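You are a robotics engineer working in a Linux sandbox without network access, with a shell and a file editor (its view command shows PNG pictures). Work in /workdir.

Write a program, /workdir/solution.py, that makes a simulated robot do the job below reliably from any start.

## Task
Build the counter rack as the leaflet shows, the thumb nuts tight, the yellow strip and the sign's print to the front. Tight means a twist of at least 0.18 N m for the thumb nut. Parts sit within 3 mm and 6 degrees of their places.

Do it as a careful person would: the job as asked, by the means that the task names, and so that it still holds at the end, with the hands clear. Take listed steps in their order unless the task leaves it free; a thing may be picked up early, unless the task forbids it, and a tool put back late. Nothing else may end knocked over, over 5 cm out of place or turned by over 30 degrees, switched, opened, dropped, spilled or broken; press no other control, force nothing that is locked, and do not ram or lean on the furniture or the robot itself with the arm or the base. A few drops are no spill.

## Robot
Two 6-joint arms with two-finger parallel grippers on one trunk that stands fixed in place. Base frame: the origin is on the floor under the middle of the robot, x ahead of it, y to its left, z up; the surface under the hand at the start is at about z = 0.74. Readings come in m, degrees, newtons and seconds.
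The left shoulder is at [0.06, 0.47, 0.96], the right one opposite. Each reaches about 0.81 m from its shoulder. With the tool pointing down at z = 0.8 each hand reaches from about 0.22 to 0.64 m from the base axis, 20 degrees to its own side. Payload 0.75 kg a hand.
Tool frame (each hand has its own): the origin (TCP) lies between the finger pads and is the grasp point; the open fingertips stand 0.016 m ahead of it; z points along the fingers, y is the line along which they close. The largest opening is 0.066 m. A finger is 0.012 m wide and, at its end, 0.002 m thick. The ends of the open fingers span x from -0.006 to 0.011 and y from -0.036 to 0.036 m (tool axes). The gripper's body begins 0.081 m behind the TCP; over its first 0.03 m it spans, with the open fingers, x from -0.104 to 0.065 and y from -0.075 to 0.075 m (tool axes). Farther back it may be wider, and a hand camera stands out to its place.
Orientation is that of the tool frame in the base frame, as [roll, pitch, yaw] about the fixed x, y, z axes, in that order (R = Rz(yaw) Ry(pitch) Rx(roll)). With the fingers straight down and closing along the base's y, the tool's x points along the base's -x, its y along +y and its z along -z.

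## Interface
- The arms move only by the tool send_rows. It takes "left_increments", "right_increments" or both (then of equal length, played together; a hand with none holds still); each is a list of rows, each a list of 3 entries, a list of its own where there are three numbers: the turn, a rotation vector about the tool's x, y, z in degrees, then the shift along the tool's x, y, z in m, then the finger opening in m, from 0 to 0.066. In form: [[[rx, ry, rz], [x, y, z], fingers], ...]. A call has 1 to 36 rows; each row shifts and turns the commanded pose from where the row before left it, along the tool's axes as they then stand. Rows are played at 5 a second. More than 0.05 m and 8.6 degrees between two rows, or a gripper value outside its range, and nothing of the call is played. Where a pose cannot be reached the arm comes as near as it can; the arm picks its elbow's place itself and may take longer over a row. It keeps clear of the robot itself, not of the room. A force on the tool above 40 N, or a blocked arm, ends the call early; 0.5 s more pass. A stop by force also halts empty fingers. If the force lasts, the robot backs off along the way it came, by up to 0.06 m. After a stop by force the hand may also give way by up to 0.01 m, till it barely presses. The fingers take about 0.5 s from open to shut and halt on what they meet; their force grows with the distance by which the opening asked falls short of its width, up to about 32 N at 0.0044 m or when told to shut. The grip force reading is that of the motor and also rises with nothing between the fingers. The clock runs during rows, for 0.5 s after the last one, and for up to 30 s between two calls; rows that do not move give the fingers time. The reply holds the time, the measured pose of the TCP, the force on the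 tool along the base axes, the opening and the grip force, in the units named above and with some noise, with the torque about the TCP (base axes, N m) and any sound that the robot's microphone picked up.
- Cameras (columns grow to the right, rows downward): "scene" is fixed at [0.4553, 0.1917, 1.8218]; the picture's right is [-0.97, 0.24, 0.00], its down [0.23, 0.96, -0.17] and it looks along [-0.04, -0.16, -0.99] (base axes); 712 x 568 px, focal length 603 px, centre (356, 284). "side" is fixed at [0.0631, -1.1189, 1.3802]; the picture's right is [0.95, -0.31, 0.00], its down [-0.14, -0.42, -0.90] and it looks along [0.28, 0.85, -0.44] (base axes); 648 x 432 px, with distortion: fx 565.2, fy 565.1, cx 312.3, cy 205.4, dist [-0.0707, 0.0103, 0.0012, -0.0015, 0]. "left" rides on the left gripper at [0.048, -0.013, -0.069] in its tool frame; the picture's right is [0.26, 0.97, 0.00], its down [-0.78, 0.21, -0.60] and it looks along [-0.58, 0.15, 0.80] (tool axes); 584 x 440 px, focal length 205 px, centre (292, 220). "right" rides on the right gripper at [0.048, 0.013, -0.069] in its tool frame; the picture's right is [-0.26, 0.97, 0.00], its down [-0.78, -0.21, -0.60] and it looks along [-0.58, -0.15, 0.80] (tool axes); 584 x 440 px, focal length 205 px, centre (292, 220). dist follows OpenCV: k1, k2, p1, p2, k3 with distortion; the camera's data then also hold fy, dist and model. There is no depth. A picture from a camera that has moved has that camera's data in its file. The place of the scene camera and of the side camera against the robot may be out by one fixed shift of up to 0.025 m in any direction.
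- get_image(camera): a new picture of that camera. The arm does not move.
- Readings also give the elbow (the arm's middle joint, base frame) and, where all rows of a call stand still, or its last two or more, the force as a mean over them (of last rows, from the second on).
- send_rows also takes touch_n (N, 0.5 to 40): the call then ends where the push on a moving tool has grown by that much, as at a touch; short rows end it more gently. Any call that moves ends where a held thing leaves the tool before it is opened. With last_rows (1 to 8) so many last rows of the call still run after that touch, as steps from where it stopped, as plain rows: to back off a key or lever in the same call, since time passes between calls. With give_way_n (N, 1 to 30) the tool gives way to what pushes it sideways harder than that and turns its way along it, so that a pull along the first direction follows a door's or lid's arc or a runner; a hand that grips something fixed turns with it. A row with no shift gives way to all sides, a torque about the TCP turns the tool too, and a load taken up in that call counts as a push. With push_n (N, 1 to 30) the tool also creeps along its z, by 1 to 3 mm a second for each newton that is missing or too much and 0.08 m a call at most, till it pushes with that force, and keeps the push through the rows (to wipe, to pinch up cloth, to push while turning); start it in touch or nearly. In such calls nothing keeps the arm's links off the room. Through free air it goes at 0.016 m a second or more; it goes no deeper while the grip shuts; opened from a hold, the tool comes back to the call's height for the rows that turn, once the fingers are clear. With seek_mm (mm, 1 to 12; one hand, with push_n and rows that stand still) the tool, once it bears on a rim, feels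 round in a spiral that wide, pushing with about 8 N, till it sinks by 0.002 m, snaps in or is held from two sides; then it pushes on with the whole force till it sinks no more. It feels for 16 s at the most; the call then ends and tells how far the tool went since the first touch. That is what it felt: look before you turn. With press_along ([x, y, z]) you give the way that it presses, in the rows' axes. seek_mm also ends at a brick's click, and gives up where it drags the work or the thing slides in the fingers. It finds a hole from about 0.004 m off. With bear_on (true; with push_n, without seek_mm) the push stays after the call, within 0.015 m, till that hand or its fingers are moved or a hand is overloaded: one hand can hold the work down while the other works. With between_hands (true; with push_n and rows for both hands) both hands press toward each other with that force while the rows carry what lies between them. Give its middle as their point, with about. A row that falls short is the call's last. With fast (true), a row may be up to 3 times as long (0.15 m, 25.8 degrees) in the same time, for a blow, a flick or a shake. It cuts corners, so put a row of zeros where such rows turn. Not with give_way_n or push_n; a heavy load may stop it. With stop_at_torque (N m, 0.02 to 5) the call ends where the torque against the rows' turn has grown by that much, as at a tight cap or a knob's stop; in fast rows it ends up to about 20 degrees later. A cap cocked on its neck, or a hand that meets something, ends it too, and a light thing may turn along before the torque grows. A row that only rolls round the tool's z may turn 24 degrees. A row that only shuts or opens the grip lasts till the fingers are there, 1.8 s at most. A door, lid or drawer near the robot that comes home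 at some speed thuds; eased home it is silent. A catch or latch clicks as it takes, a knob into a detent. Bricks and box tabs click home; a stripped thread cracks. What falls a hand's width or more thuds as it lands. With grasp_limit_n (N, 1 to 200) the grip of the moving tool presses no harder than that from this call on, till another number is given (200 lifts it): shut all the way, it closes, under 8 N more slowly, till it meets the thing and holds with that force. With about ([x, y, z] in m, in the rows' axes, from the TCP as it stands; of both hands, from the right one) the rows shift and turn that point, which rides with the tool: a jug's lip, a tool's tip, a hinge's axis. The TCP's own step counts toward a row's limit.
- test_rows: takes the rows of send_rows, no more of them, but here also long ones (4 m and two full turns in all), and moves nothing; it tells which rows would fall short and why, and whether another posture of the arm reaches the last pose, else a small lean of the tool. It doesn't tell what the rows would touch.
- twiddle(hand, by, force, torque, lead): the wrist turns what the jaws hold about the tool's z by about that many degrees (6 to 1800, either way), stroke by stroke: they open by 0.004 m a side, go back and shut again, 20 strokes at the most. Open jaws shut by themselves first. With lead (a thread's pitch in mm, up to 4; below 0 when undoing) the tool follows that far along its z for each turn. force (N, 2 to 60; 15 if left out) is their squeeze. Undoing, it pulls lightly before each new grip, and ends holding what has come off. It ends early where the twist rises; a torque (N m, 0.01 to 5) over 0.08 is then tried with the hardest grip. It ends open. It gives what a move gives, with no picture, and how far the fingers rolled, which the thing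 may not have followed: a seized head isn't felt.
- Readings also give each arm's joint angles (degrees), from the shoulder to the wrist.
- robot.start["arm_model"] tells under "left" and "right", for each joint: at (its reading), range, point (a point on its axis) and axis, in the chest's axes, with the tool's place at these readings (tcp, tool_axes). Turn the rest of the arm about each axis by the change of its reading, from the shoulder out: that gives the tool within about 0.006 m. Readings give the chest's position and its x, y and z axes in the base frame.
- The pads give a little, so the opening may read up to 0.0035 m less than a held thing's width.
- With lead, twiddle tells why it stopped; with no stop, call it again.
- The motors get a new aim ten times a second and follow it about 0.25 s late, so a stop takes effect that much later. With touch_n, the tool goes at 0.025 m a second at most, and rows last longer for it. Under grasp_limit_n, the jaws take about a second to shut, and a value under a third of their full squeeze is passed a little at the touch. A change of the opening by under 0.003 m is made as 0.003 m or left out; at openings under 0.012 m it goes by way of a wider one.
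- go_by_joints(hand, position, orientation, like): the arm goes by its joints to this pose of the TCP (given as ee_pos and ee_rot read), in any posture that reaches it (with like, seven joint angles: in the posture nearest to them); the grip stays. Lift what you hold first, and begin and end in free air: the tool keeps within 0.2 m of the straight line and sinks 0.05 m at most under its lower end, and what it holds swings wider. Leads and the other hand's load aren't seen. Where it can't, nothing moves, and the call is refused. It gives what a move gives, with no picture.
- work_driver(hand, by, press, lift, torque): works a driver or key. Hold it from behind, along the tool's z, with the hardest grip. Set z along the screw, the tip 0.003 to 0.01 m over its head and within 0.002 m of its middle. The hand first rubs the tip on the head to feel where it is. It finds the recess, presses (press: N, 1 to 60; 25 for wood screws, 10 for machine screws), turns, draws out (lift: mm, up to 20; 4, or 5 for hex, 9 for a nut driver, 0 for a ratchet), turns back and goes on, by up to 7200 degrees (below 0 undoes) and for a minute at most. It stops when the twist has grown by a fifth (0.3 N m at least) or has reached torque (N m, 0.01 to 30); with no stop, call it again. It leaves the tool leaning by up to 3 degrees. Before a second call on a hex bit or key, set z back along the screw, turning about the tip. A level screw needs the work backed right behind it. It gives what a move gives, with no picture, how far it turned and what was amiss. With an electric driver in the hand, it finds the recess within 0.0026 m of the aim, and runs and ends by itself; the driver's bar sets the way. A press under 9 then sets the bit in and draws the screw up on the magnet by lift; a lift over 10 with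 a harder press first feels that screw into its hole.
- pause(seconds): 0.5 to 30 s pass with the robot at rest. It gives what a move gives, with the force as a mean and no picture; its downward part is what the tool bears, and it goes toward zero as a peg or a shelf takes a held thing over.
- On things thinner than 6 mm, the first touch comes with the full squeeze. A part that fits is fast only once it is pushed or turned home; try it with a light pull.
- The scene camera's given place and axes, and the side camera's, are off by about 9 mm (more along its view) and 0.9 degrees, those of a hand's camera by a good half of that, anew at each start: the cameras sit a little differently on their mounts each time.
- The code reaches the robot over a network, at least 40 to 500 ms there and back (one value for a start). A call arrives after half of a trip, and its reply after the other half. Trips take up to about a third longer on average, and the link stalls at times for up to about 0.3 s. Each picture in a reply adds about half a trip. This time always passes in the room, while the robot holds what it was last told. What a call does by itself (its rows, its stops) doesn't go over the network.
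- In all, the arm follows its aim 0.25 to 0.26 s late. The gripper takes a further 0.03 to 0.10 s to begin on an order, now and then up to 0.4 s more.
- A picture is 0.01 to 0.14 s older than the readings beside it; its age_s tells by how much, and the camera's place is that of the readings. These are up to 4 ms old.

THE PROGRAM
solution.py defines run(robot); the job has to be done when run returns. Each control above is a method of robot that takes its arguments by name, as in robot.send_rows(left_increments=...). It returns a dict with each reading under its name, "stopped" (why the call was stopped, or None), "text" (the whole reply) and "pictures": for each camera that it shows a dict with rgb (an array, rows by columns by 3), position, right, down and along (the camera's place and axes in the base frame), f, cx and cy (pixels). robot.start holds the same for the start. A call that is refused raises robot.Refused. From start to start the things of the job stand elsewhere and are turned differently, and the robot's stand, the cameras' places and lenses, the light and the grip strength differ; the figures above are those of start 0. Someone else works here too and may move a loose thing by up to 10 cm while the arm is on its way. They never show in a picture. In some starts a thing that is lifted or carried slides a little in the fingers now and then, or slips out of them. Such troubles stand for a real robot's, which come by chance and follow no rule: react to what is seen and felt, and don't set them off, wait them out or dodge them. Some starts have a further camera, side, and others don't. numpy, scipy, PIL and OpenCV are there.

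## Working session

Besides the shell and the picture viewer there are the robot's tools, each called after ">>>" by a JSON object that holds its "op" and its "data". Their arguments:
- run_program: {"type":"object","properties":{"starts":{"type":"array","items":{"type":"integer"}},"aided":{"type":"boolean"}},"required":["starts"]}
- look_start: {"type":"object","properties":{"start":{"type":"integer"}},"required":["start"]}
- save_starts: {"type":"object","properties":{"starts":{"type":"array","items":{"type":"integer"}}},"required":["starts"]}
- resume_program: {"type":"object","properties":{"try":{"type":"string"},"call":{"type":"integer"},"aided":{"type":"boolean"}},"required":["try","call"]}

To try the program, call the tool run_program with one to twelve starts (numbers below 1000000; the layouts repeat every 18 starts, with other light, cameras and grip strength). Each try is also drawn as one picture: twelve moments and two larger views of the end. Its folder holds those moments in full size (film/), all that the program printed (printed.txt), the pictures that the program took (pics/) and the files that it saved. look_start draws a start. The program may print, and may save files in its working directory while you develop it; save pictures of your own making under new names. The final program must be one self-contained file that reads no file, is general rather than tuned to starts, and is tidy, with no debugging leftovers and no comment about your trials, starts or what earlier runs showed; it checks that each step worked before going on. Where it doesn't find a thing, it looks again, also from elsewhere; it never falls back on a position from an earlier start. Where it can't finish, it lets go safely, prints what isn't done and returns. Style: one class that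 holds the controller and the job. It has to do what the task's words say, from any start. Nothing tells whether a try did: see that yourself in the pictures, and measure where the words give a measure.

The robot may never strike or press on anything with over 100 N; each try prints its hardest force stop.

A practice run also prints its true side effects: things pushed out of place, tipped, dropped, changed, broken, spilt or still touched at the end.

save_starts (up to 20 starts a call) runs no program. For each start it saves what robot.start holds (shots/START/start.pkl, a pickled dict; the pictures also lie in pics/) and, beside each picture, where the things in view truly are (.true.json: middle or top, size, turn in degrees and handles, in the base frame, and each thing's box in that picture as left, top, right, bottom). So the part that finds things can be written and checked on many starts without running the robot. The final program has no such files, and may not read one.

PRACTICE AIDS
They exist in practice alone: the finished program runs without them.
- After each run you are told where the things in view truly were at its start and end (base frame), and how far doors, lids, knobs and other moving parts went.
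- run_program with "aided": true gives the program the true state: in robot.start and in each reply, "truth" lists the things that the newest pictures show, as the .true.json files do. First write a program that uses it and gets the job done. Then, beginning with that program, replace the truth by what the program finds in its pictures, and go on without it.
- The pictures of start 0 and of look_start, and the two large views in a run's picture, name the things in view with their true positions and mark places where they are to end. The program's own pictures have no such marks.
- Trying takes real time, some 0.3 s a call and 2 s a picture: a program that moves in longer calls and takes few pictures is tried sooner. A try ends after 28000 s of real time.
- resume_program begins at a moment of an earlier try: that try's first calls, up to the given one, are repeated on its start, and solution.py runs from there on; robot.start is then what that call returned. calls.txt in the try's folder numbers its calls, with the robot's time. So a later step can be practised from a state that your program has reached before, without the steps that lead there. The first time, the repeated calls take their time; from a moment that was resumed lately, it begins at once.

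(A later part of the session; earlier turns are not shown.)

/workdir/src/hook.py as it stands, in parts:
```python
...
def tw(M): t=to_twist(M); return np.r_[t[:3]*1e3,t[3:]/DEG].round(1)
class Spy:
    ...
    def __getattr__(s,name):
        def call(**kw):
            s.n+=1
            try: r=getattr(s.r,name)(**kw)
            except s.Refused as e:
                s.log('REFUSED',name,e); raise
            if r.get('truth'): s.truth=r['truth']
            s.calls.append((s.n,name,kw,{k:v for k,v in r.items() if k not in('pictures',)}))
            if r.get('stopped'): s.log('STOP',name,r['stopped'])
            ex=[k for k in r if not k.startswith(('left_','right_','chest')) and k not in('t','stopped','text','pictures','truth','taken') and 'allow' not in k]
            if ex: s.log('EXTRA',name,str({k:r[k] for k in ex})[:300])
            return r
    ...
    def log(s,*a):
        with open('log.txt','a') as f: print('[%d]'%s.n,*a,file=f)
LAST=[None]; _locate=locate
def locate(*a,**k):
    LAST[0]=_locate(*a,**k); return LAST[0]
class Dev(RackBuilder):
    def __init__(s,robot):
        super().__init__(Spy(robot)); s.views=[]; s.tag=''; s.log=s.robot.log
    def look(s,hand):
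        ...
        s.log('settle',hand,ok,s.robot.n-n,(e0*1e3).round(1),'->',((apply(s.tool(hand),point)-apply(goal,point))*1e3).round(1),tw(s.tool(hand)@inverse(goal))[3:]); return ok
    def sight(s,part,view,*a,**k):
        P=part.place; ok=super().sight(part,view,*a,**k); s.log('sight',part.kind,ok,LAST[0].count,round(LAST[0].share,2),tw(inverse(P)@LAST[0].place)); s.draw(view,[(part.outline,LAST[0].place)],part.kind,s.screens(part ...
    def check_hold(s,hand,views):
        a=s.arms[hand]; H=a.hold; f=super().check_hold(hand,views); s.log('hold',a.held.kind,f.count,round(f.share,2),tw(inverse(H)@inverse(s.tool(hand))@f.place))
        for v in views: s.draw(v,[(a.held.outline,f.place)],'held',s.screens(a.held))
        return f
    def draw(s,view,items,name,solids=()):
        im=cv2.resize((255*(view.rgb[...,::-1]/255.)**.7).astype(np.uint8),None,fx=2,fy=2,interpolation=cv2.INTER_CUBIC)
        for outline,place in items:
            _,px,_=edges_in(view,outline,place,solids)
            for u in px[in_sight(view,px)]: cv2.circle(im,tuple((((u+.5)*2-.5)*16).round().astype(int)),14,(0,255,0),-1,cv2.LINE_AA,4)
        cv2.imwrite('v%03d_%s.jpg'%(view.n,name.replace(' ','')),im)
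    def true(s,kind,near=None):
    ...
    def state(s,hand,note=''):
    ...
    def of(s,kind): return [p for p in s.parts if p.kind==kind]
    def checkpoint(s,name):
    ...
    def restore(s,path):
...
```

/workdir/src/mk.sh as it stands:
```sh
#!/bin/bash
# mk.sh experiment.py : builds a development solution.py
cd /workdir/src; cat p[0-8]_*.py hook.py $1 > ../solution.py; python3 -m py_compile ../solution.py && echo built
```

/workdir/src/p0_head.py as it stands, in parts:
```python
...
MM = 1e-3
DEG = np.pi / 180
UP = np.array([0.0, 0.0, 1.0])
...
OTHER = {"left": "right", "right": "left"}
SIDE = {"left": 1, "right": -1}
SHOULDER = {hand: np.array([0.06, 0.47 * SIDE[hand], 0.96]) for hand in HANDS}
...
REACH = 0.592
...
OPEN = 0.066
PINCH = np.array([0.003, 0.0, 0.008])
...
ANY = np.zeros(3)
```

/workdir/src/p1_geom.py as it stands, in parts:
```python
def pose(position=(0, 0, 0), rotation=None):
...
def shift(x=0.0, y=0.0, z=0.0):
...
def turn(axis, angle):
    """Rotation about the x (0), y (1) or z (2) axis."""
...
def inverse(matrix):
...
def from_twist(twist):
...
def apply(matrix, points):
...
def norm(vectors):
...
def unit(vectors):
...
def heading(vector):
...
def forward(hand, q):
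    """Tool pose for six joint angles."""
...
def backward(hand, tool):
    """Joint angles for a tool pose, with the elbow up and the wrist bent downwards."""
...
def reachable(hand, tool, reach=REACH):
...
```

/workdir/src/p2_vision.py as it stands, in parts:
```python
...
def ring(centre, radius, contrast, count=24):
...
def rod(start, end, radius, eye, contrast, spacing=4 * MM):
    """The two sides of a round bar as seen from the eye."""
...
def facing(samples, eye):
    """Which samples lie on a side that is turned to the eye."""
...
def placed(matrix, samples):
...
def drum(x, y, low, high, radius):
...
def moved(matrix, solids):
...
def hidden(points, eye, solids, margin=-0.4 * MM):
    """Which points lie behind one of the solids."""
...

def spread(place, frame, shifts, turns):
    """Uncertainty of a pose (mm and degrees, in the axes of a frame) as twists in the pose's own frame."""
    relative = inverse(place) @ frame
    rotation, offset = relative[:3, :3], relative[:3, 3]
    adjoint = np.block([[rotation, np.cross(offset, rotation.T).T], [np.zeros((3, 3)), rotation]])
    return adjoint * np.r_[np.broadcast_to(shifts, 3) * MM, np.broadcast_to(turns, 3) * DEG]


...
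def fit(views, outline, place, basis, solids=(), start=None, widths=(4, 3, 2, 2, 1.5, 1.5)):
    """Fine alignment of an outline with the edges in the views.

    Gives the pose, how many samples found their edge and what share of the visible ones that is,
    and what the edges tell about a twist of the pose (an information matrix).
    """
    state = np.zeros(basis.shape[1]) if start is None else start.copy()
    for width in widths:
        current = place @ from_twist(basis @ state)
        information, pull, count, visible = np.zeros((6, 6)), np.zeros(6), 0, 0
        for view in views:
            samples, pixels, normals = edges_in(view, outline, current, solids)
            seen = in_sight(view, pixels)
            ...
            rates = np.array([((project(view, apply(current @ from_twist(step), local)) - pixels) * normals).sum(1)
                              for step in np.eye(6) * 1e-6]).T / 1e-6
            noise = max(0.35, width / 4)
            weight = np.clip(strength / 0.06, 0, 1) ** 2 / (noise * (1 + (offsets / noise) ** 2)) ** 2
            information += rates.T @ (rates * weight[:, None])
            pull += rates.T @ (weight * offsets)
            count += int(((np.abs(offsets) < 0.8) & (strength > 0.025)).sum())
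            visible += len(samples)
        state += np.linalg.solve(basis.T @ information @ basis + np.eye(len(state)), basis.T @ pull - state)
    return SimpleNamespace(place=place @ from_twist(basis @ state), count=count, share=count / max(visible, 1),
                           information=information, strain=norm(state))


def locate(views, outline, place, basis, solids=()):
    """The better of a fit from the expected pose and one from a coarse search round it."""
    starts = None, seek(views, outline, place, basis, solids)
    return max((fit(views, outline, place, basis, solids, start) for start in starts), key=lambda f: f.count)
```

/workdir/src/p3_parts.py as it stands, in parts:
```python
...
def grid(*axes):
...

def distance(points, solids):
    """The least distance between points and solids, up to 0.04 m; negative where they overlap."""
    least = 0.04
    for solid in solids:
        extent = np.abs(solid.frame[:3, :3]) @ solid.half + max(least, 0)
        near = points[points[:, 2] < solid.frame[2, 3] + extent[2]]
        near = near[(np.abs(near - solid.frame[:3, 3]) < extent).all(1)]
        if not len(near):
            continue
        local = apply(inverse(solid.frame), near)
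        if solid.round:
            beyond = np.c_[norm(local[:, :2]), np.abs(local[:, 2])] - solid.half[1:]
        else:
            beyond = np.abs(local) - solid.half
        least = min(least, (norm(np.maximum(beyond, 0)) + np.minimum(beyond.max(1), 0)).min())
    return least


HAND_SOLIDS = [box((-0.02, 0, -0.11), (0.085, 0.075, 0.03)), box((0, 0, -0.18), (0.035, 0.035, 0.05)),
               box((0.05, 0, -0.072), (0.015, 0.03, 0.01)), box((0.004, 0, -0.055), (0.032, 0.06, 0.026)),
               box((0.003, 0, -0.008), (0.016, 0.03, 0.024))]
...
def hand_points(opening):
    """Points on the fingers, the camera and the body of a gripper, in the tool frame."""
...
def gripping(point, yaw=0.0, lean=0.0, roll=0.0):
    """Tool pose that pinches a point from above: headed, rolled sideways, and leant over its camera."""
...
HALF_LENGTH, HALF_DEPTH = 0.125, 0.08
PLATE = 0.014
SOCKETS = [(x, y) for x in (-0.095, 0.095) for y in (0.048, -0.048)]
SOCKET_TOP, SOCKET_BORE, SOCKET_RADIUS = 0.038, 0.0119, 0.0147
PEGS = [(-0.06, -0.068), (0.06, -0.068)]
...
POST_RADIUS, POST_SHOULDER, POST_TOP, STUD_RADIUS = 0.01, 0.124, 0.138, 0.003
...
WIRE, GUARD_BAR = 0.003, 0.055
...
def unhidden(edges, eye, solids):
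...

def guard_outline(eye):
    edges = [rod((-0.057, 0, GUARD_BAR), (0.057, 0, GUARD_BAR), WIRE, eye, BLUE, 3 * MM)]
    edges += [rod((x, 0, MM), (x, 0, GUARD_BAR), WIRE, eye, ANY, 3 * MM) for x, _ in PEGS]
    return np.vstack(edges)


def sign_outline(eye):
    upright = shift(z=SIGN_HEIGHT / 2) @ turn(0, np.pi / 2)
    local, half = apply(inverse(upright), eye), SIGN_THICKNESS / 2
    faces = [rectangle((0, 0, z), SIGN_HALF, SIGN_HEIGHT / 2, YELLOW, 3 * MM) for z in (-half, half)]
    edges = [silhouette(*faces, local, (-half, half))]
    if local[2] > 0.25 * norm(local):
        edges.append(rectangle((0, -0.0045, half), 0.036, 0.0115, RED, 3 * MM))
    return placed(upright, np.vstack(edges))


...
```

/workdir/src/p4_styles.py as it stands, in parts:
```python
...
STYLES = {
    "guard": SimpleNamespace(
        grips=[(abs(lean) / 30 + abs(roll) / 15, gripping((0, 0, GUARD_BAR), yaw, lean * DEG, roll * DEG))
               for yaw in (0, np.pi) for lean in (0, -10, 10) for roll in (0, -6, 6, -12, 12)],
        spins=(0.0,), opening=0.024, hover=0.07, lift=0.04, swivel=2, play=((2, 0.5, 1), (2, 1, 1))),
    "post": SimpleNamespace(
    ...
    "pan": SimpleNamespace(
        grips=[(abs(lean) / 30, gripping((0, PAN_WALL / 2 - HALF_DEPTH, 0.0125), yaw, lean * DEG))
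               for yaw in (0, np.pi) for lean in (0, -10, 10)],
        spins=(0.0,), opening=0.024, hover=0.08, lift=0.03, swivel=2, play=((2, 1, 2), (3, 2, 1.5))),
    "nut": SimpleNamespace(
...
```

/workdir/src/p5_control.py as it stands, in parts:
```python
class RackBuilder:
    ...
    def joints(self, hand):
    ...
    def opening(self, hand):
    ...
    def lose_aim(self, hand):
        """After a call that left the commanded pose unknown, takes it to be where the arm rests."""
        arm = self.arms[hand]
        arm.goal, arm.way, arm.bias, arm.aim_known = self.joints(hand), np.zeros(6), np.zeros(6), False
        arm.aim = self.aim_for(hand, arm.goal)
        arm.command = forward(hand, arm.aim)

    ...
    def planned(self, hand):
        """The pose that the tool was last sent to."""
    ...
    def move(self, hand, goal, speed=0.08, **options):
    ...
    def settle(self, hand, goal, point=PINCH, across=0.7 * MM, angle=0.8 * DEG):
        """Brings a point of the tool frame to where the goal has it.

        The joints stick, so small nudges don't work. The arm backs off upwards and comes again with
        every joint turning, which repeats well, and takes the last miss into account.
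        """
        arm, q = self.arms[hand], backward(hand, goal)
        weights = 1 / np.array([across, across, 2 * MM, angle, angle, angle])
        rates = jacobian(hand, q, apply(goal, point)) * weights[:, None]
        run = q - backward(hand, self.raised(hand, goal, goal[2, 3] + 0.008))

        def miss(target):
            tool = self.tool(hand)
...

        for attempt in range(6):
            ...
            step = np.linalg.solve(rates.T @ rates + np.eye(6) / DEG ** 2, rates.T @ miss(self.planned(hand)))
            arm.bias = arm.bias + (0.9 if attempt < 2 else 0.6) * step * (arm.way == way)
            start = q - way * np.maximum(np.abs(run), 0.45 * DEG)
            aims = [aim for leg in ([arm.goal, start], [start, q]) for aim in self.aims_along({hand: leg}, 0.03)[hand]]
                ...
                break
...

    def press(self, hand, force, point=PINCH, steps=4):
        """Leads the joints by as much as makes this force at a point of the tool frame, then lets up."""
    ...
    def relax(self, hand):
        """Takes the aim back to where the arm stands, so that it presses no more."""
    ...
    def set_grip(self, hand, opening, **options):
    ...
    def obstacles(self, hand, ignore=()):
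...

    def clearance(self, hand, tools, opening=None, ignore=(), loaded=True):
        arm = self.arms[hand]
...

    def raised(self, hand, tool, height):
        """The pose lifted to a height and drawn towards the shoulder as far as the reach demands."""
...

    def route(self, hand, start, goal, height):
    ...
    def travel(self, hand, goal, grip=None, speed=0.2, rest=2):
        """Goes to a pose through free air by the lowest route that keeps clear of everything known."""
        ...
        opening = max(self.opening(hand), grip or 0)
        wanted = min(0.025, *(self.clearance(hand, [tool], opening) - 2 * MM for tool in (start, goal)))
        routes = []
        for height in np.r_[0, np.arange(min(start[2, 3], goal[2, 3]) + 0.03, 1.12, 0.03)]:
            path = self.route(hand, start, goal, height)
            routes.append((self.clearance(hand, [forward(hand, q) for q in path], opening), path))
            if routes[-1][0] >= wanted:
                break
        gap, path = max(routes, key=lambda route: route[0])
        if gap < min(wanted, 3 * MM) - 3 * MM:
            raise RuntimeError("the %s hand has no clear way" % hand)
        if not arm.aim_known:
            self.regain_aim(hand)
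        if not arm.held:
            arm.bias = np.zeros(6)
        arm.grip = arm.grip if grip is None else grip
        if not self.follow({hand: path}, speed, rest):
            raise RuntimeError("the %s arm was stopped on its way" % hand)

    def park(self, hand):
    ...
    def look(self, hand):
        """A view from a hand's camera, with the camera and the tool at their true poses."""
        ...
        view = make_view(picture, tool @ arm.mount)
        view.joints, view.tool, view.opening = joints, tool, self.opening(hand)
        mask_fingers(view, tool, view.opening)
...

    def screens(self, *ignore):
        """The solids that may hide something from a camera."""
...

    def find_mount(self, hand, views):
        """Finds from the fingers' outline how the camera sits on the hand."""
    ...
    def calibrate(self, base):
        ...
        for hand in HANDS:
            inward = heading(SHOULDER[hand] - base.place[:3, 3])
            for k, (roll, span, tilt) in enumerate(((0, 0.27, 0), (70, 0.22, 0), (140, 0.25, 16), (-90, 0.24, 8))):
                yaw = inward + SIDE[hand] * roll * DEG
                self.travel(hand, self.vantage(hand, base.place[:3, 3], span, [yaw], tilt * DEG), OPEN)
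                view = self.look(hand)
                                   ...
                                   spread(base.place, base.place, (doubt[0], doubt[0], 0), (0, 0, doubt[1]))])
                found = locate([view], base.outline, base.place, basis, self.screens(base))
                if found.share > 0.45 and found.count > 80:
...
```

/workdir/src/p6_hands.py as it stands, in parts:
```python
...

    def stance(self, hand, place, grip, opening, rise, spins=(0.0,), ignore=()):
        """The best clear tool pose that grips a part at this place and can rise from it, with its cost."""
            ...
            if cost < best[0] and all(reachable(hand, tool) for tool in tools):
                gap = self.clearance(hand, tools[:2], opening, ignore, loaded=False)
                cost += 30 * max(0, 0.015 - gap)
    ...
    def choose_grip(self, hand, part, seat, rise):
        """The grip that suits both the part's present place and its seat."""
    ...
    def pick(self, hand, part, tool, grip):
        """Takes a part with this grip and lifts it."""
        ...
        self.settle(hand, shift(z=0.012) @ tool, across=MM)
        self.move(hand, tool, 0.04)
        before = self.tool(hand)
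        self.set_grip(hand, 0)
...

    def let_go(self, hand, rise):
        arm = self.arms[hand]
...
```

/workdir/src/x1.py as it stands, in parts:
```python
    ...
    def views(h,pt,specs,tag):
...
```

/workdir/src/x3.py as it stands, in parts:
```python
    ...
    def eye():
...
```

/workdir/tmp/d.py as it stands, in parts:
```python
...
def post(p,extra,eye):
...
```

View /workdir/tmp/a.png

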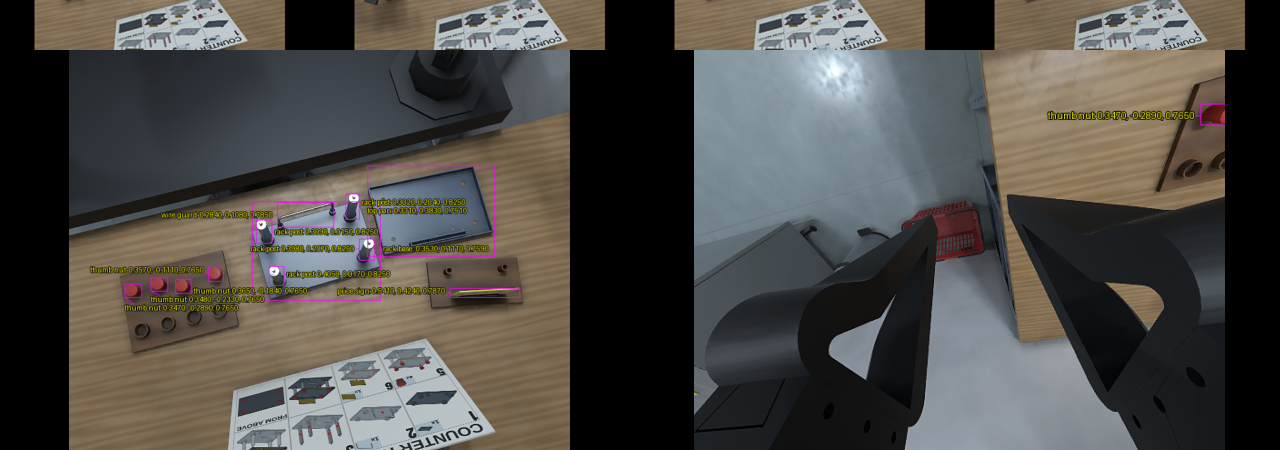

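```bash
cd /workdir/src; python3 - <<'EOF'
s=open('p2_vision.py').read()
s=s.replace('''def spread(place, frame, shifts, turns):
    """Uncertainty of a pose (mm and degrees, in the axes of a frame) as twists in the pose's own frame."""
    relative = inverse(place) @ frame
    rotation, offset = relative[:3, :3], relative[:3, 3]
    adjoint = np.block([[rotation, np.cross(offset, rotation.T).T], [np.zeros((3, 3)), rotation]])
    return adjoint * np.r_[np.broadcast_to(shifts, 3) * MM, np.broadcast_to(turns, 3) * DEG]
''','''def adjoint(place, frame):
    """Converts twists of a frame into twists of a pose that moves with it."""
    relative = inverse(place) @ frame
    rotation, offset = relative[:3, :3], relative[:3, 3]
    return np.block([[rotation, np.cross(offset, rotation.T).T], [np.zeros((3, 3)), rotation]])


def spread(place, frame, shifts, turns):
    """Uncertainty of a pose (mm and degrees, in the axes of a frame) as twists in the pose's own frame."""
    return adjoint(place, frame) * np.r_[np.broadcast_to(shifts, 3) * MM, np.broadcast_to(turns, 3) * DEG]


def combined(*bases):
    """Independent uncertainties as one, in six columns."""
    axes, sizes, _ = np.linalg.svd(np.hstack(bases), full_matrices=False)
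    return axes * sizes
''')
s=s.replace('''        state += np.linalg.solve(basis.T @ information @ basis + np.eye(len(state)), basis.T @ pull - state)
    return SimpleNamespace(place=place @ from_twist(basis @ state), count=count, share=count / max(visible, 1),
                           information=information, strain=norm(state))''','''        sureness = basis.T @ information @ basis + np.eye(len(state))
        state += np.linalg.solve(sureness, basis.T @ pull - state)
    doubt = basis @ np.linalg.cholesky(np.linalg.inv((sureness + 3 * np.eye(len(state))) / 4))
    return SimpleNamespace(place=place @ from_twist(basis @ state), count=count, share=count / max(visible, 1),
                           information=information, doubt=doubt, strain=norm(state))''')
s=s.replace('''    Gives the pose, how many samples found their edge and what share of the visible ones that is,
    and what the edges tell about a twist of the pose (an information matrix).''','''    Gives the pose, how many samples found their edge and what share of the visible ones that is,
    what the edges tell about a twist of the pose (an information matrix) and the doubt that remains.''')
s=s.replace("key=lambda f: f.count)","key=lambda f: f.count - f.strain ** 2)")
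open('p2_vision.py','w').write(s)

s=open('p3_parts.py').read()
s=s.replace("PLATE = 0.014\n","PLATE, SEAT = 0.014, 0.016\n")
a=s.index('def guard_outline'); b=s.index('def sign_outline')
s=s[:a]+'''def cap(centre, outward, eye, contrast):
    """The outline of the round end of a wire."""
    towards = unit(eye - centre)
    ahead = unit(outward - outward @ towards * towards)
    frame = pose(centre, np.array([ahead, np.cross(towards, ahead), towards]).T)
    return placed(frame, ring(np.zeros(3), WIRE, contrast, 14)[[-2, -1, 0, 1]])


def guard_outline(eye):
    edges = [rod((-0.057, 0, GUARD_BAR), (0.057, 0, GUARD_BAR), WIRE, eye, ANY, 3 * MM)]
    bar = moved(shift(z=GUARD_BAR) @ turn(1, np.pi / 2), [drum(0, 0, -0.062, 0.062, WIRE + MM)])
    for x, _ in PEGS:
        foot = ring((x, 0, 0), WIRE, ANY, 12)
        edges += [unhidden([rod((x, 0, 0), (x, 0, GUARD_BAR), WIRE, eye, ANY, 3 * MM), foot[facing(foot, eye)]], eye, bar),
                  cap(np.array([x, 0, GUARD_BAR]), np.array([x, 0, 0.06]), eye, ANY)]
    return np.vstack(edges)


'''+s[b:]
s+='''

def joined(main, others):
    """One part made of a main part and others that are fixed to it."""
    members = [(inverse(main.place) @ part.place, part) for part in [main] + others]

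    def outline(eye):
        edges = [placed(local, part.outline(apply(inverse(local), eye))) for local, part in members]
        return unhidden(edges, eye, [solid for local, part in members for solid in moved(local, part.solids)])

    return SimpleNamespace(kind=main.kind, place=main.place, outline=outline, members=members)
'''
open('p3_parts.py','w').write(s)

s=open('p5_control.py').read()
a=s.index('    def screens('); b=s.index('    def find_mount(')
s=s[:a]+'''    def screens(self, hand, *ignore):
        """The solids that may hide something from a hand's camera."""
        for holder, arm in self.arms.items():
            if arm.held:
                arm.held.place = self.tool(holder) @ arm.hold
        return moved(self.tool(OTHER[hand]), HAND_SOLIDS) + [
            solid for part in self.parts if not any(part is other for other in ignore)
            for solid in moved(part.place, part.solids)]

    def vantage(self, hand, points, span, yaw=0, lean=0, ignore=()):
        """A clear pose from which the hand's camera sees all the points above its fingers.

        It comes as near as it can to this distance, heading (from the shoulder's side) and lean, in degrees.
        """
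        points = np.reshape(points, (-1, 3))
        centre, screens = points.mean(0), self.screens(hand, *ignore)
        inward = heading(SHOULDER[hand] - centre)
        options = grid((0, 0.03, 0.06, 0.1), (0, 30, -30, 60, -60, 90, -90, 180), np.arange(0, 80, 8),
                       (0, 20, -20, 40, -40, 65, -65))
        costs = np.abs(options - [0, 0, lean, 0]) @ [30, 1 / 40, 1 / 12, 1 / 45]
        for farther, spin, tilt, swing in options[np.argsort(costs, kind="stable")]:
            spot = LENS + (span + farther) * np.array([-0.16, 0, 1])
            tool = (pose(centre) @ turn(2, inward + swing * DEG) @ turn(1, tilt * DEG)
                    @ turn(2, (yaw + spin - swing) * DEG) @ turn(0, np.pi) @ pose(-spot))
            x, y, z = (apply(inverse(tool), points) - LENS).T
            if ((x < 0.14 * z) & (x > -0.5 * z) & (np.abs(y) < 0.6 * z)).all() and reachable(hand, tool, REACH - 0.012):
                if not hidden(points, apply(tool, LENS), screens).any() and self.clearance(hand, [tool], OPEN) > 0.025:
                    return tool
        raise RuntimeError("the %s hand can't get a view" % hand)

'''+s[b:]
s=s.replace('''            inward = heading(SHOULDER[hand] - base.place[:3, 3])
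''','').replace('''                yaw = inward + SIDE[hand] * roll * DEG
                self.travel(hand, self.vantage(hand, base.place[:3, 3], span, [yaw], tilt * DEG), OPEN)''','''                self.travel(hand, self.vantage(hand, base.place[:3, 3], span, SIDE[hand] * roll, tilt, [base]), OPEN)''')
s=s.replace("basis, self.screens(base))","basis, self.screens(hand, base))")
s=s.replace("view.joints, view.tool, view.opening = joints, tool, self.opening(hand)","view.hand, view.joints, view.tool, view.opening = hand, joints, tool, self.opening(hand)")
s=s.replace('''        arm.goal, arm.way, arm.bias, arm.aim_known = self.joints(hand), np.zeros(6), np.zeros(6), False
''','''        arm.goal, arm.way, arm.bias, arm.aim_known = self.joints(hand), np.zeros(6), np.zeros(6), False
''')
open('p5_control.py','w').write(s)
s=open('p0_head.py').read()
s=s.replace("PINCH = ","LENS = np.array([0.048, 0.0, -0.069])\nPINCH = ")
open('p0_head.py','w').write(s)

s=open('p6_hands.py').read()
a=s.index('    def sight('); b=s.index('    def stance(')
s=s[:a]+'''    def find(self, part, view, doubt, swivel):
        """Fits a resting part, which may be this far off (mm and degrees), to a view."""
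        basis = spread(part.place, pose(part.place[:3, 3]), (doubt, doubt, 1), (0.2, 0.2, swivel))
        if part.kind in ("base", "pan"):
            basis = combined(basis, spread(part.place, view.camera, 1, 0.3))
        members = [member for _, member in getattr(part, "members", [(None, part)])]
        found = locate([view], part.outline, part.place, basis, self.screens(view.hand, *members))
        found.seen = found.count >= 15 and found.share >= 0.45
        if not found.seen:
            found.place, found.doubt = part.place, basis
        return found

    def sight(self, part, view, doubt=6.0, swivel=2.0):
        """Measures a resting part; tells whether it was seen."""
        found = self.find(part, view, doubt, swivel)
        part.place = found.place
        return found.seen

'''+s[b:]
a=s.index('    def check_hold('); b=s.index('    def let_go(')
s=s[:a]+'''    def check_hold(self, hand, view, wide=1.0):
        """Measures with the hand's own camera how the held part sits in the fingers."""
        arm = self.arms[hand]
        guess = view.tool @ arm.hold
        basis = wide * spread(guess, view.tool @ pose(PINCH), *STYLES[arm.held.kind].play)
        found = locate([view], arm.held.outline, guess, basis, self.screens(hand, arm.held))
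        found.seen = found.count >= 15 and found.share >= 0.4
        if not found.seen:
            found.place, found.doubt = guess, basis
        arm.hold = inverse(view.tool) @ found.place
        return found

    def measure(self, hand, target, watched):
        """Measures the held part against its target, with the other hand's camera too if that watches."""
        arm, view = self.arms[hand], self.look(hand)
        there, held = self.find(target, view, 2, 0.6), self.check_hold(hand, view)
        target.place = there.place
        if watched:
            view = self.look(OTHER[hand])
            reference = self.find(target, view, 3, 1)
            if reference.seen:
                guess = reference.place @ inverse(there.place) @ held.place
                across = adjoint(held.place, there.place)
                basis = combined(held.doubt, across @ there.doubt, across @ reference.doubt,
                                 spread(guess, guess, 0.5, 0.2))
                found = locate([view], arm.held.outline, guess, basis, self.screens(view.hand, arm.held))
                if found.count >= 15 and found.share >= 0.35:
                    target.place = held.place @ inverse(found.place) @ reference.place
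                    return True
        return held.seen

'''+s[b:]
open('p6_hands.py','w').write(s)

s=open('hook.py').read()
a=s.index('    def sight('); b=s.index('    def draw(')
s=s[:a]+s[b:]
s=s.replace('''LAST=[None]; _locate=locate
def locate(*a,**k):
    LAST[0]=_locate(*a,**k); return LAST[0]
''','''DEV=[None]; _locate=locate
def locate(views,outline,place,basis,solids=()):
    f=_locate(views,outline,place,basis,solids); s=DEV[0]; name=outline.__name__.replace('_outline','')
    if s.tag!='cal':
        s.log('  fit',views[0].__dict__.get('hand'),name,f.count,round(f.share,2),'strain',round(f.strain,1),tw(inverse(place)@f.place),'sd',(norm(f.doubt[:3])*1e3).round(1))
        for v in views: s.draw(v,[(outline,f.place)],name,solids)
    return f
''')
s=s.replace("s.views=[]; s.tag=''; s.log=s.robot.log","s.views=[]; s.tag=''; s.log=s.robot.log; DEV[0]=s")
s=s.replace("and 'allow' not in k]","and 'allow' not in k and not k.startswith('stop')]")
s=s.replace("""        cv2.imwrite('v%03d_%s.jpg'%(view.n,name.replace(' ','')),im)""","""        cv2.imwrite('v%03d_%s.jpg'%(getattr(view,'n',0),name.replace(' ','')),im)""")
open('hook.py','w').write(s)
EOF
grep CHECKPOINT ../runs/009_start4/log.txt; tail -3 ../runs/009_start4/calls.txt | cut -c1-150; wc -l ../runs/009_start4/calls.txt
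cat > x4.py <<'EOF'
def put(s,h,part,target,local,entry,watch=None,depth=.012):
    a=s.arms[h]; s.tag=part.kind
    tool,seat,grip=s.choose_grip(h,part,target.place@local,entry+.012); local=inverse(target.place)@seat
    s.log('grip',part.kind,'lean',round(np.arccos(-tool[2,2])/DEG),(backward(h,tool)/DEG).round(),(backward(h,seat@grip)/DEG).round())
    s.pick(h,part,tool,grip); s.state(h,'lifted'); s.check_hold(h,s.look(h),1.5); s.log('true',s.true(part.kind,s.tool(h)[:3,3]))
    at=lambda z:target.place@local@shift(z=z)@inverse(a.hold)
    s.travel(h,s.raised(h,at(entry+.012),at(entry+.018)[2,3])); s.settle(h,s.planned(h),across=2*MM)
    if watch: s.travel(OTHER[h],s.vantage(OTHER[h],apply(target.place,watch[0]),*watch[1:],ignore=[part]),OPEN)
    for attempt in range(3):
        s.measure(h,target,bool(watch))
        for k in range(3):
            s.move(h,at(entry+.004)); s.settle(h,at(entry+.004),a.hold[:3,3]); s.measure(h,target,bool(watch))
            rel=tw(inverse(target.place@local)@s.tool(h)@a.hold); s.log('hover rel',rel,s.true(part.kind,s.tool(h)[:3,3]))
            if norm(rel[:2])<1 and abs(rel[5])<(.4 if part.kind=='pan' else 9): break
        s.move(h,shift(z=-.004-depth)@s.planned(h),0.04,rest=2); s.state(h,'down'); s.measure(h,target,bool(watch))
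        rel=tw(inverse(target.place@local)@s.tool(h)@a.hold); s.log('rel',rel,'entry',entry*1e3,s.true(part.kind,s.tool(h)[:3,3]))
        if rel[2]<entry*1e3-4 or part.kind=='nut': break
        s.move(h,at(entry+.012))
    else: raise RuntimeError('not in')
    return local
def experiment(s):
    s.restore('/workdir/runs/009_start4/ck_posts.pkl'); base=s.of('base')[0]
    for p in s.of('post')+s.of('guard'): p.place=shift(z=.002)@p.place
    h='left'; post=s.of('post')[1]; s.tag='push'
    top=apply(post.place,(0,0,POST_TOP)); T=gripping(top+[0,0,.008],heading(SHOULDER[h]-top))
    s.travel(h,shift(z=.07)@T,.03); s.sight(post,s.look(h),2,0); top=apply(post.place,(0,0,POST_TOP))
    T=gripping(top+[0,0,-.006],heading(SHOULDER[h]-top))
    s.move(h,shift(z=.012)@T); s.set_grip(h,.012); s.settle(h,shift(z=.012)@T); s.move(h,shift(z=.002)@T,.03); s.set_grip(h,0); s.move(h,shift(z=-.003)@T,.03)
    for F in(4,10,16,20):
        s.press(h,-F*UP); s.state(h,'push %d'%F); s.log(s.true('post',top))
    s.relax(h); s.set_grip(h,.03); s.move(h,shift(z=.06)@T); s.look(h); s.log(s.true('post',top))
    rack=joined(base,s.of('post')); pan=s.of('pan')[0]
    local=put(s,h,pan,rack,shift(z=SEAT+POST_SHOULDER),.014,([(.095,.048,.04),(.095,-.048,.04),(.095,.048,.165),(.095,-.048,.165)],.2,0,40),.009)
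    s.move(h,rack.place@local@shift(z=-.002)@inverse(s.arms[h].hold),.03,rest=2); s.state(h,'seated'); s.let_go(h,.04); s.measure
    s.sight(pan,s.look('right'),3,1); s.log(tw(inverse(rack.place)@pan.place),s.true('pan'),s.true('post'))
    s.park('left'); s.park('right'); s.checkpoint('pan')
EOF
./mk.sh x4.py
```

```text
[23] CHECKPOINT cal
[56] CHECKPOINT guard
[173] CHECKPOINT posts
171 315.4 s go_by_joints
172 320.8 s send_rows
173 320.8 s get_image
173 ../runs/009_start4/calls.txt
built
```

>>> {"op": "resume_program", "data": {"try": "009_start4", "call": 172, "aided": true}}

```text
start 4: the program ran to its end; ended at 387 s after 33 calls; force stops 11, the hardest at 53 N; side effects: cr pan is still touched; picture: runs/010_start4/film.png
truly, at the start (base frame, m): rack base middle [0.355, 0.11, 0.759], turned -88.0 degrees; top pan middle [0.331, 0.383, 0.751], turned -93.0 degrees; rack post middle [0.433, -0.121, 0.819], turned -90.0 degrees; rack post middle [0.433, -0.177, 0.819], turned -90.0 degrees; rack post middle [0.433, -0.233, 0.819], turned -90.0 degrees; rack post middle [0.433, -0.289, 0.819], turned -90.0 degrees; wire guard middle [0.488, 0.434, 0.779], turned -100.0 degrees; price sign middle [0.54, 0.425, 0.787], turned -100.0 degrees; thumb nut middle [0.357, -0.111, 0.765], turned 81.0 degrees; thumb nut middle [0.365, -0.184, 0.765], turned 111.0 degrees; thumb nut middle [0.348, -0.233, 0.765], turned 90.0 degrees; thumb nut middle [0.348, -0.289, 0.765], turned 90.0 degrees; post board middle [0.388, -0.205, 0.752], turned -90.0 degrees; sign board middle [0.513, 0.43, 0.757], turned -100.0 degrees; counter rack leaflet middle [0.698, 0.08, 0.873], turned -90.0 degrees
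truly, at the end (base frame, m): rack base middle [0.362, -0.081, 0.759], turned -81.0 degrees; top pan middle [0.346, 0.127, 0.918], turned -78.0 degrees; rack post middle [0.396, 0.015, 0.825], turned 35.0 degrees; rack post middle [0.302, -0.002, 0.827], turned 90.0 degrees; rack post middle [0.424, -0.167, 0.825], turned -90.0 degrees; rack post middle [0.329, -0.182, 0.825], turned -54.0 degrees; wire guard middle [0.293, -0.091, 0.785], turned -81.0 degrees; price sign middle [0.541, 0.424, 0.787], turned -101.0 degrees; thumb nut middle [0.368, -0.22, 0.765], turned 88.0 degrees; thumb nut middle [0.385, -0.291, 0.765], turned 119.0 degrees; thumb nut middle [0.375, -0.341, 0.765], turned 99.0 degrees; thumb nut middle [0.38, -0.397, 0.765], turned 97.0 degrees; counter rack leaflet middle [0.698, 0.08, 0.873], turned -90.0 degrees; sign board middle [0.513, 0.43, 0.757], turned -101.0 degrees
Traceback (most recent call last):
  File "solution.py", line 1179, in run
    try: experiment(d)
         ~~~~~~~~~~^^^
  File "solution.py", line 1230, in experiment
    local=put(s,h,pan,rack,shift(z=SEAT+POST_SHOULDER),.014,([(.095,.048,.04),(.095,-.048,.04),(.095,.048,.165),(.095,-.048,.165)],.2,0,40),.009)
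  File "solution.py", line 1205, in put
    if watch: s.travel(OTHER[h],s.vantage(OTHER[h],apply(target.place,watch[0]),*watch[1:],ignore=[part]),OPEN)
                                ~~~~~~~~~^^^^^^^^^^^^^^^^^^^^^^^^^^^^^^^^^^^^^^^^^^^^^^^^^^^^^^^^^^^^^^^^
  File "solution.py", line 934, in vantage
    raise RuntimeError("the %s hand can't get a view" % hand)
RuntimeError: the right hand can't get a view

real 99 cpu 4 calls 33
```

```bash
cd /workdir; cut -c1-230 runs/010_start4/log.txt | head -40; python3 -c "
import cv2
im=cv2.imread('runs/010_start4/film.png'); cv2.imwrite('tmp/a.png',im[:600])"
```

```text
[2]   fit left post 55 0.62 strain 1.0 [-0.2 -0.4 -0.8  0.1  0.  -0. ] sd [0.3 0.5 1. ]
[8] STOP send_rows stopped in row 9 (left hand): the force on the tool passed its limit at 41 N (the readings are from after the stop); the commanded pose is now the measured one
[8] settle left False 4 [-3.5 -0.4 -1.4] -> [ 2.1 -1.8  8.6] [-1.2 -0.9 -0.2]
[10] STOP send_rows stopped in row 1 (left hand): the force on the tool passed its limit at 44 N (the readings are from after the stop); the commanded pose is now the measured one
[11] STOP send_rows stopped in row 8 (left hand): the force on the tool passed its limit at 40 N (the readings are from after the stop); the commanded pose is now the measured one
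[12] push 4 left tcp [0.3069 0.1938 0.9152] F [3.92, -3.55, 22.64] T [0.22, 0.21, -0.05] open 0.0005 0.0 lag [-0.   0.8  0.6  0.   0.2  0. ]
[12] [([0.305, 0.201, 0.825], 87.0, 4, [0.755, 0.895])]
[13] push 10 left tcp [0.3061 0.1944 0.9147] F [2.76, -3.68, 33.96] T [0.15, -0.07, -0.02] open 0.0005 0.1 lag [-0.   1.9  1.4  0.1  0.1 -0.1]
[13] [([0.305, 0.201, 0.825], 87.0, 4, [0.755, 0.895])]
[14] STOP send_rows stopped in row 3 (left hand): the force on the tool passed its limit at 42 N (the readings are from after the stop); the commanded pose is now the measured one
[14] push 16 left tcp [0.3059 0.1951 0.9153] F [1.4, -2.2, 4.6] T [0.17, 0.2, 0.02] open 0.0005 0.2 lag [-0.  -1.  -0.3  0.1 -0.   0. ]
[14] [([0.305, 0.202, 0.825], 87.0, 3, [0.756, 0.895])]
[15] STOP send_rows stopped in row 5 (left hand): the force on the tool passed its limit at 49 N (the readings are from after the stop); the commanded pose is now the measured one
[15] push 20 left tcp [0.3045 0.1969 0.9154] F [1.3, -1.4, 5.0] T [0.21, 0.2, 0.0] open 0.0005 0.0 lag [-0.  -1.  -0.3  0.1 -0.   0. ]
[15] [([0.304, 0.202, 0.825], 87.0, 3, [0.756, 0.895])]
[19] [([0.302, 0.204, 0.825], 87.0, 0, [0.756, 0.894])]
[19] grip pan lean 0 [-24.  11. 151.   0.  19.  69.] [-60.  18.  97.  -0.  65.  28.]
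[22]   fit left pan 135 0.83 strain 3.0 [ 2.1  0.3 -3.5 -0.8 -0.2  0.2] sd [0.3 0.1 0.2]
[25] settle left True 2 [-1.5  0.2 -0. ] -> [-0.4 -0.6  0. ] [ 0.1 -0.2 -0.1]
[28] lifted left tcp [0.2539 0.3813 0.7893] F [-0.6, -1.3, -12.0] T [-0.02, 0.07, -0.01] open 0.0039 27.3 lag [-0.1 -1.7 -0.7  0.1  0.2 -0.3]
[29]   fit left pan 19 0.53 strain 3.4 [ 4.9  1.3 -8.7 -8.1 -1.2 -3.3] sd [3.3 1.1 1.3]
[29] true [([0.334, 0.382, 0.767], -94.0, 8, [0.744, 0.79])]
[33] settle left True 3 [ 3.5 10.4 -6.6] -> [-2.   1.  -0.3] [0.3 0.1 0.1]
```

View /workdir/tmp/a.png

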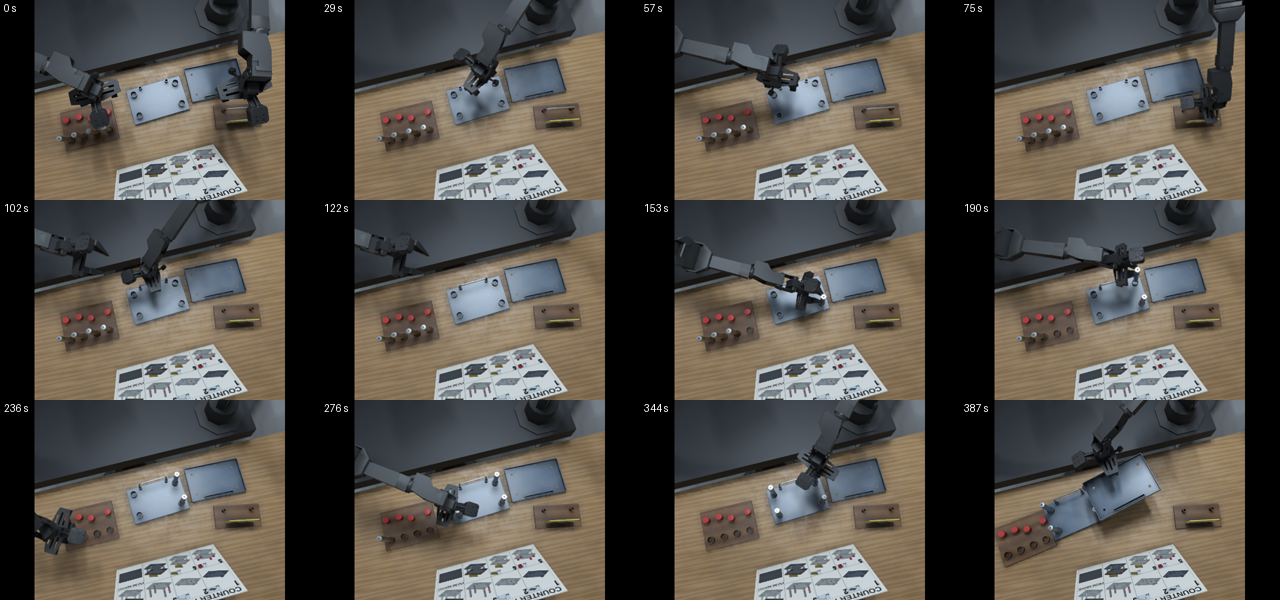

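```bash
cd /workdir/src; python3 - <<'EOF'
s=open('p3_parts.py').read()
a=s.index('def distance('); b=s.index('HAND_SOLIDS =')
s=s[:a]+'''def distances(points, solids, most=0.04):
    """Each point's distance from the nearest solid, negative inside it, up to a limit."""
    least = np.full(len(points), most)
    for solid in solids:
        extent = np.abs(solid.frame[:3, :3]) @ solid.half + most
        near = np.flatnonzero(points[:, 2] < solid.frame[2, 3] + extent[2])
        near = near[(np.abs(points[near] - solid.frame[:3, 3]) < extent).all(1)]
        if len(near):
            local = apply(inverse(solid.frame), points[near])
            if solid.round:
                beyond = np.c_[norm(local[:, :2]), np.abs(local[:, 2])] - solid.half[1:]
            else:
                beyond = np.abs(local) - solid.half
            least[near] = np.minimum(least[near], norm(np.maximum(beyond, 0)) + np.minimum(beyond.max(1), 0))
    return least


'''+s[b:]
open('p3_parts.py','w').write(s)
s=open('p5_control.py').read()
a=s.index('    def clearance('); b=s.index('    def raised(')
s=s[:a]+'''    def clearances(self, hand, tools, opening, ignore=(), loaded=True):
        """How far the hand, with what it holds, is from everything else at each of these poses."""
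        arm, points = self.arms[hand], hand_points(opening)
        if arm.held and loaded:
            points = np.vstack([points, apply(arm.hold, arm.held.points)])
        swept = np.vstack([apply(tool, points) for tool in tools])
        return distances(swept, self.obstacles(hand, ignore)).reshape(len(tools), -1).min(1)

'''+s[b:]
s=s.replace("self.clearance(hand, [tool], OPEN) > 0.025","self.clearances(hand, [tool], OPEN) > 0.025")
a=s.index("        wanted = min(0.025"); b=s.index("        if not arm.aim_known")
s=s[:a]+'''        routes = []
        for height in np.r_[0, np.arange(min(start[2, 3], goal[2, 3]) + 0.02, 1.12, 0.02)]:
            path = self.route(hand, start, goal, height)
            tools = np.array([forward(hand, q) for q in path])
            gaps = self.clearances(hand, tools, opening)
            # Near its ends a route may pass closer to things, as far as the ends themselves do.
            needed = np.min([gaps[end] - 3 * MM + 0.4 * norm(tools[:, :2, 3] - tools[end, :2, 3])
                             + 0.1 * norm(tools[:, :3, 0] - tools[end, :3, 0]) * 0.4 for end in (0, -1)], 0)
            routes.append(((gaps - np.minimum(needed, 0.025)).min(), path))
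            if routes[-1][0] >= 0:
                break
        margin, path = max(routes, key=lambda route: route[0])
        if margin < -0.012:
            raise RuntimeError("the %s hand has no clear way" % hand)
'''+s[b:]
s=s.replace("+ 0.1 * norm(tools[:, :3, 0] - tools[end, :3, 0]) * 0.4 for","+ 0.04 * norm(tools[:, :3, 0] - tools[end, :3, 0]) for")
s=s.replace("            arm.bias = arm.bias + (0.9 if attempt < 2 else 0.6) * step * (arm.way == way)\n","            arm.bias = np.clip(arm.bias + (0.9 if attempt < 2 else 0.6) * step * (arm.way == way), -limit, limit)\n")
s=s.replace("        run = q - backward(hand, self.raised(hand, goal, goal[2, 3] + 0.008))\n","        run = q - backward(hand, self.raised(hand, goal, goal[2, 3] + 0.008))\n        limit = (3 if arm.held else 1.2) * DEG\n")
open('p5_control.py','w').write(s)
s=open('p6_hands.py').read()
s=s.replace("gap = self.clearance(hand, tools[:2], opening, ignore, loaded=False)","gap = self.clearances(hand, tools[:2], opening, ignore, loaded=False).min()")
s=s.replace("self.move(hand, tool, 0.04)\n","self.move(hand, shift(z=-style.dip) @ tool, 0.04)\n")
open('p6_hands.py','w').write(s)
s=open('p4_styles.py').read()
s=s.replace("lift=0.03, swivel=2, play=((2, 1, 2), (3, 2, 1.5))","lift=0.045, dip=0.006, swivel=2, play=((2, 1, 2), (5, 2, 1.5))").replace("0.0125), yaw","0.0105), yaw")
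import re
s=re.sub(r"(lift=[0-9.]+), swivel",r"\1, dip=0, swivel",s)
open('p4_styles.py','w').write(s)
s=open('x4.py').read()
a=s.index("    h='left'; post="); b=s.index("    rack=joined")
s=s[:a]+"    h='left'\n"+s[b:]
s=s.replace("[(.095,.048,.04),(.095,-.048,.04),(.095,.048,.165),(.095,-.048,.165)]","[(.125,.08,.016),(.125,-.08,.016),(.125,.08,.19),(.125,-.08,.19)]")
s=s.replace("s.log('true',s.true(part.kind,s.tool(h)[:3,3]))","s.log('true',s.true(part.kind,s.tool(h)[:3,3])); s.reading=s.robot.pause(seconds=5); s.check_hold(h,s.look(h)); s.state(h,'5 s'); s.log('true',s.true(part.kind,s.tool(h)[:3,3]))")
s=s.replace("s.settle(h,s.planned(h),across=2*MM)","s.settle(h,s.planned(h),across=2*MM); s.state(h,'over')")
open('x4.py','w').write(s)
EOF
./mk.sh x4.py
```

```text
built
```

>>> {"op": "resume_program", "data": {"try": "009_start4", "call": 172, "aided": true}}

```text
start 4: the program ran to its end; ended at 385 s after 32 calls; force stops 1, the hardest at 46 N; side effects: none; picture: runs/011_start4/film.png
truly, at the start (base frame, m): rack base middle [0.355, 0.11, 0.759], turned -88.0 degrees; top pan middle [0.331, 0.383, 0.751], turned -93.0 degrees; rack post middle [0.433, -0.121, 0.819], turned -90.0 degrees; rack post middle [0.433, -0.177, 0.819], turned -90.0 degrees; rack post middle [0.433, -0.233, 0.819], turned -90.0 degrees; rack post middle [0.433, -0.289, 0.819], turned -90.0 degrees; wire guard middle [0.488, 0.434, 0.779], turned -100.0 degrees; price sign middle [0.54, 0.425, 0.787], turned -100.0 degrees; thumb nut middle [0.357, -0.111, 0.765], turned 81.0 degrees; thumb nut middle [0.365, -0.184, 0.765], turned 111.0 degrees; thumb nut middle [0.348, -0.233, 0.765], turned 90.0 degrees; thumb nut middle [0.348, -0.289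, 0.765], turned 90.0 degrees; post board middle [0.388, -0.205, 0.752], turned -90.0 degrees; sign board middle [0.513, 0.43, 0.757], turned -100.0 degrees; counter rack leaflet middle [0.698, 0.08, 0.873], turned -90.0 degrees
truly, at the end (base frame, m): rack base middle [0.353, 0.111, 0.759], turned -88.0 degrees; top pan middle [0.356, 0.108, 0.899], turned -88.0 degrees; rack post middle [0.398, 0.208, 0.825], turned 30.0 degrees; rack post middle [0.302, 0.204, 0.825], turned 87.0 degrees; rack post middle [0.405, 0.017, 0.825], turned -97.0 degrees; rack post middle [0.309, 0.014, 0.825], turned -61.0 degrees; wire guard middle [0.284, 0.108, 0.785], turned -88.0 degrees; price sign middle [0.541, 0.424, 0.787], turned -101.0 degrees; thumb nut middle [0.357, -0.111, 0.765], turned 81.0 degrees; thumb nut middle [0.365, -0.184, 0.765], turned 111.0 degrees; thumb nut middle [0.348, -0.233, 0.765], turned 90.0 degrees; thumb nut middle [0.347, -0.289, 0.765], turned 90.0 degrees
real 80 cpu 7 calls 32
```

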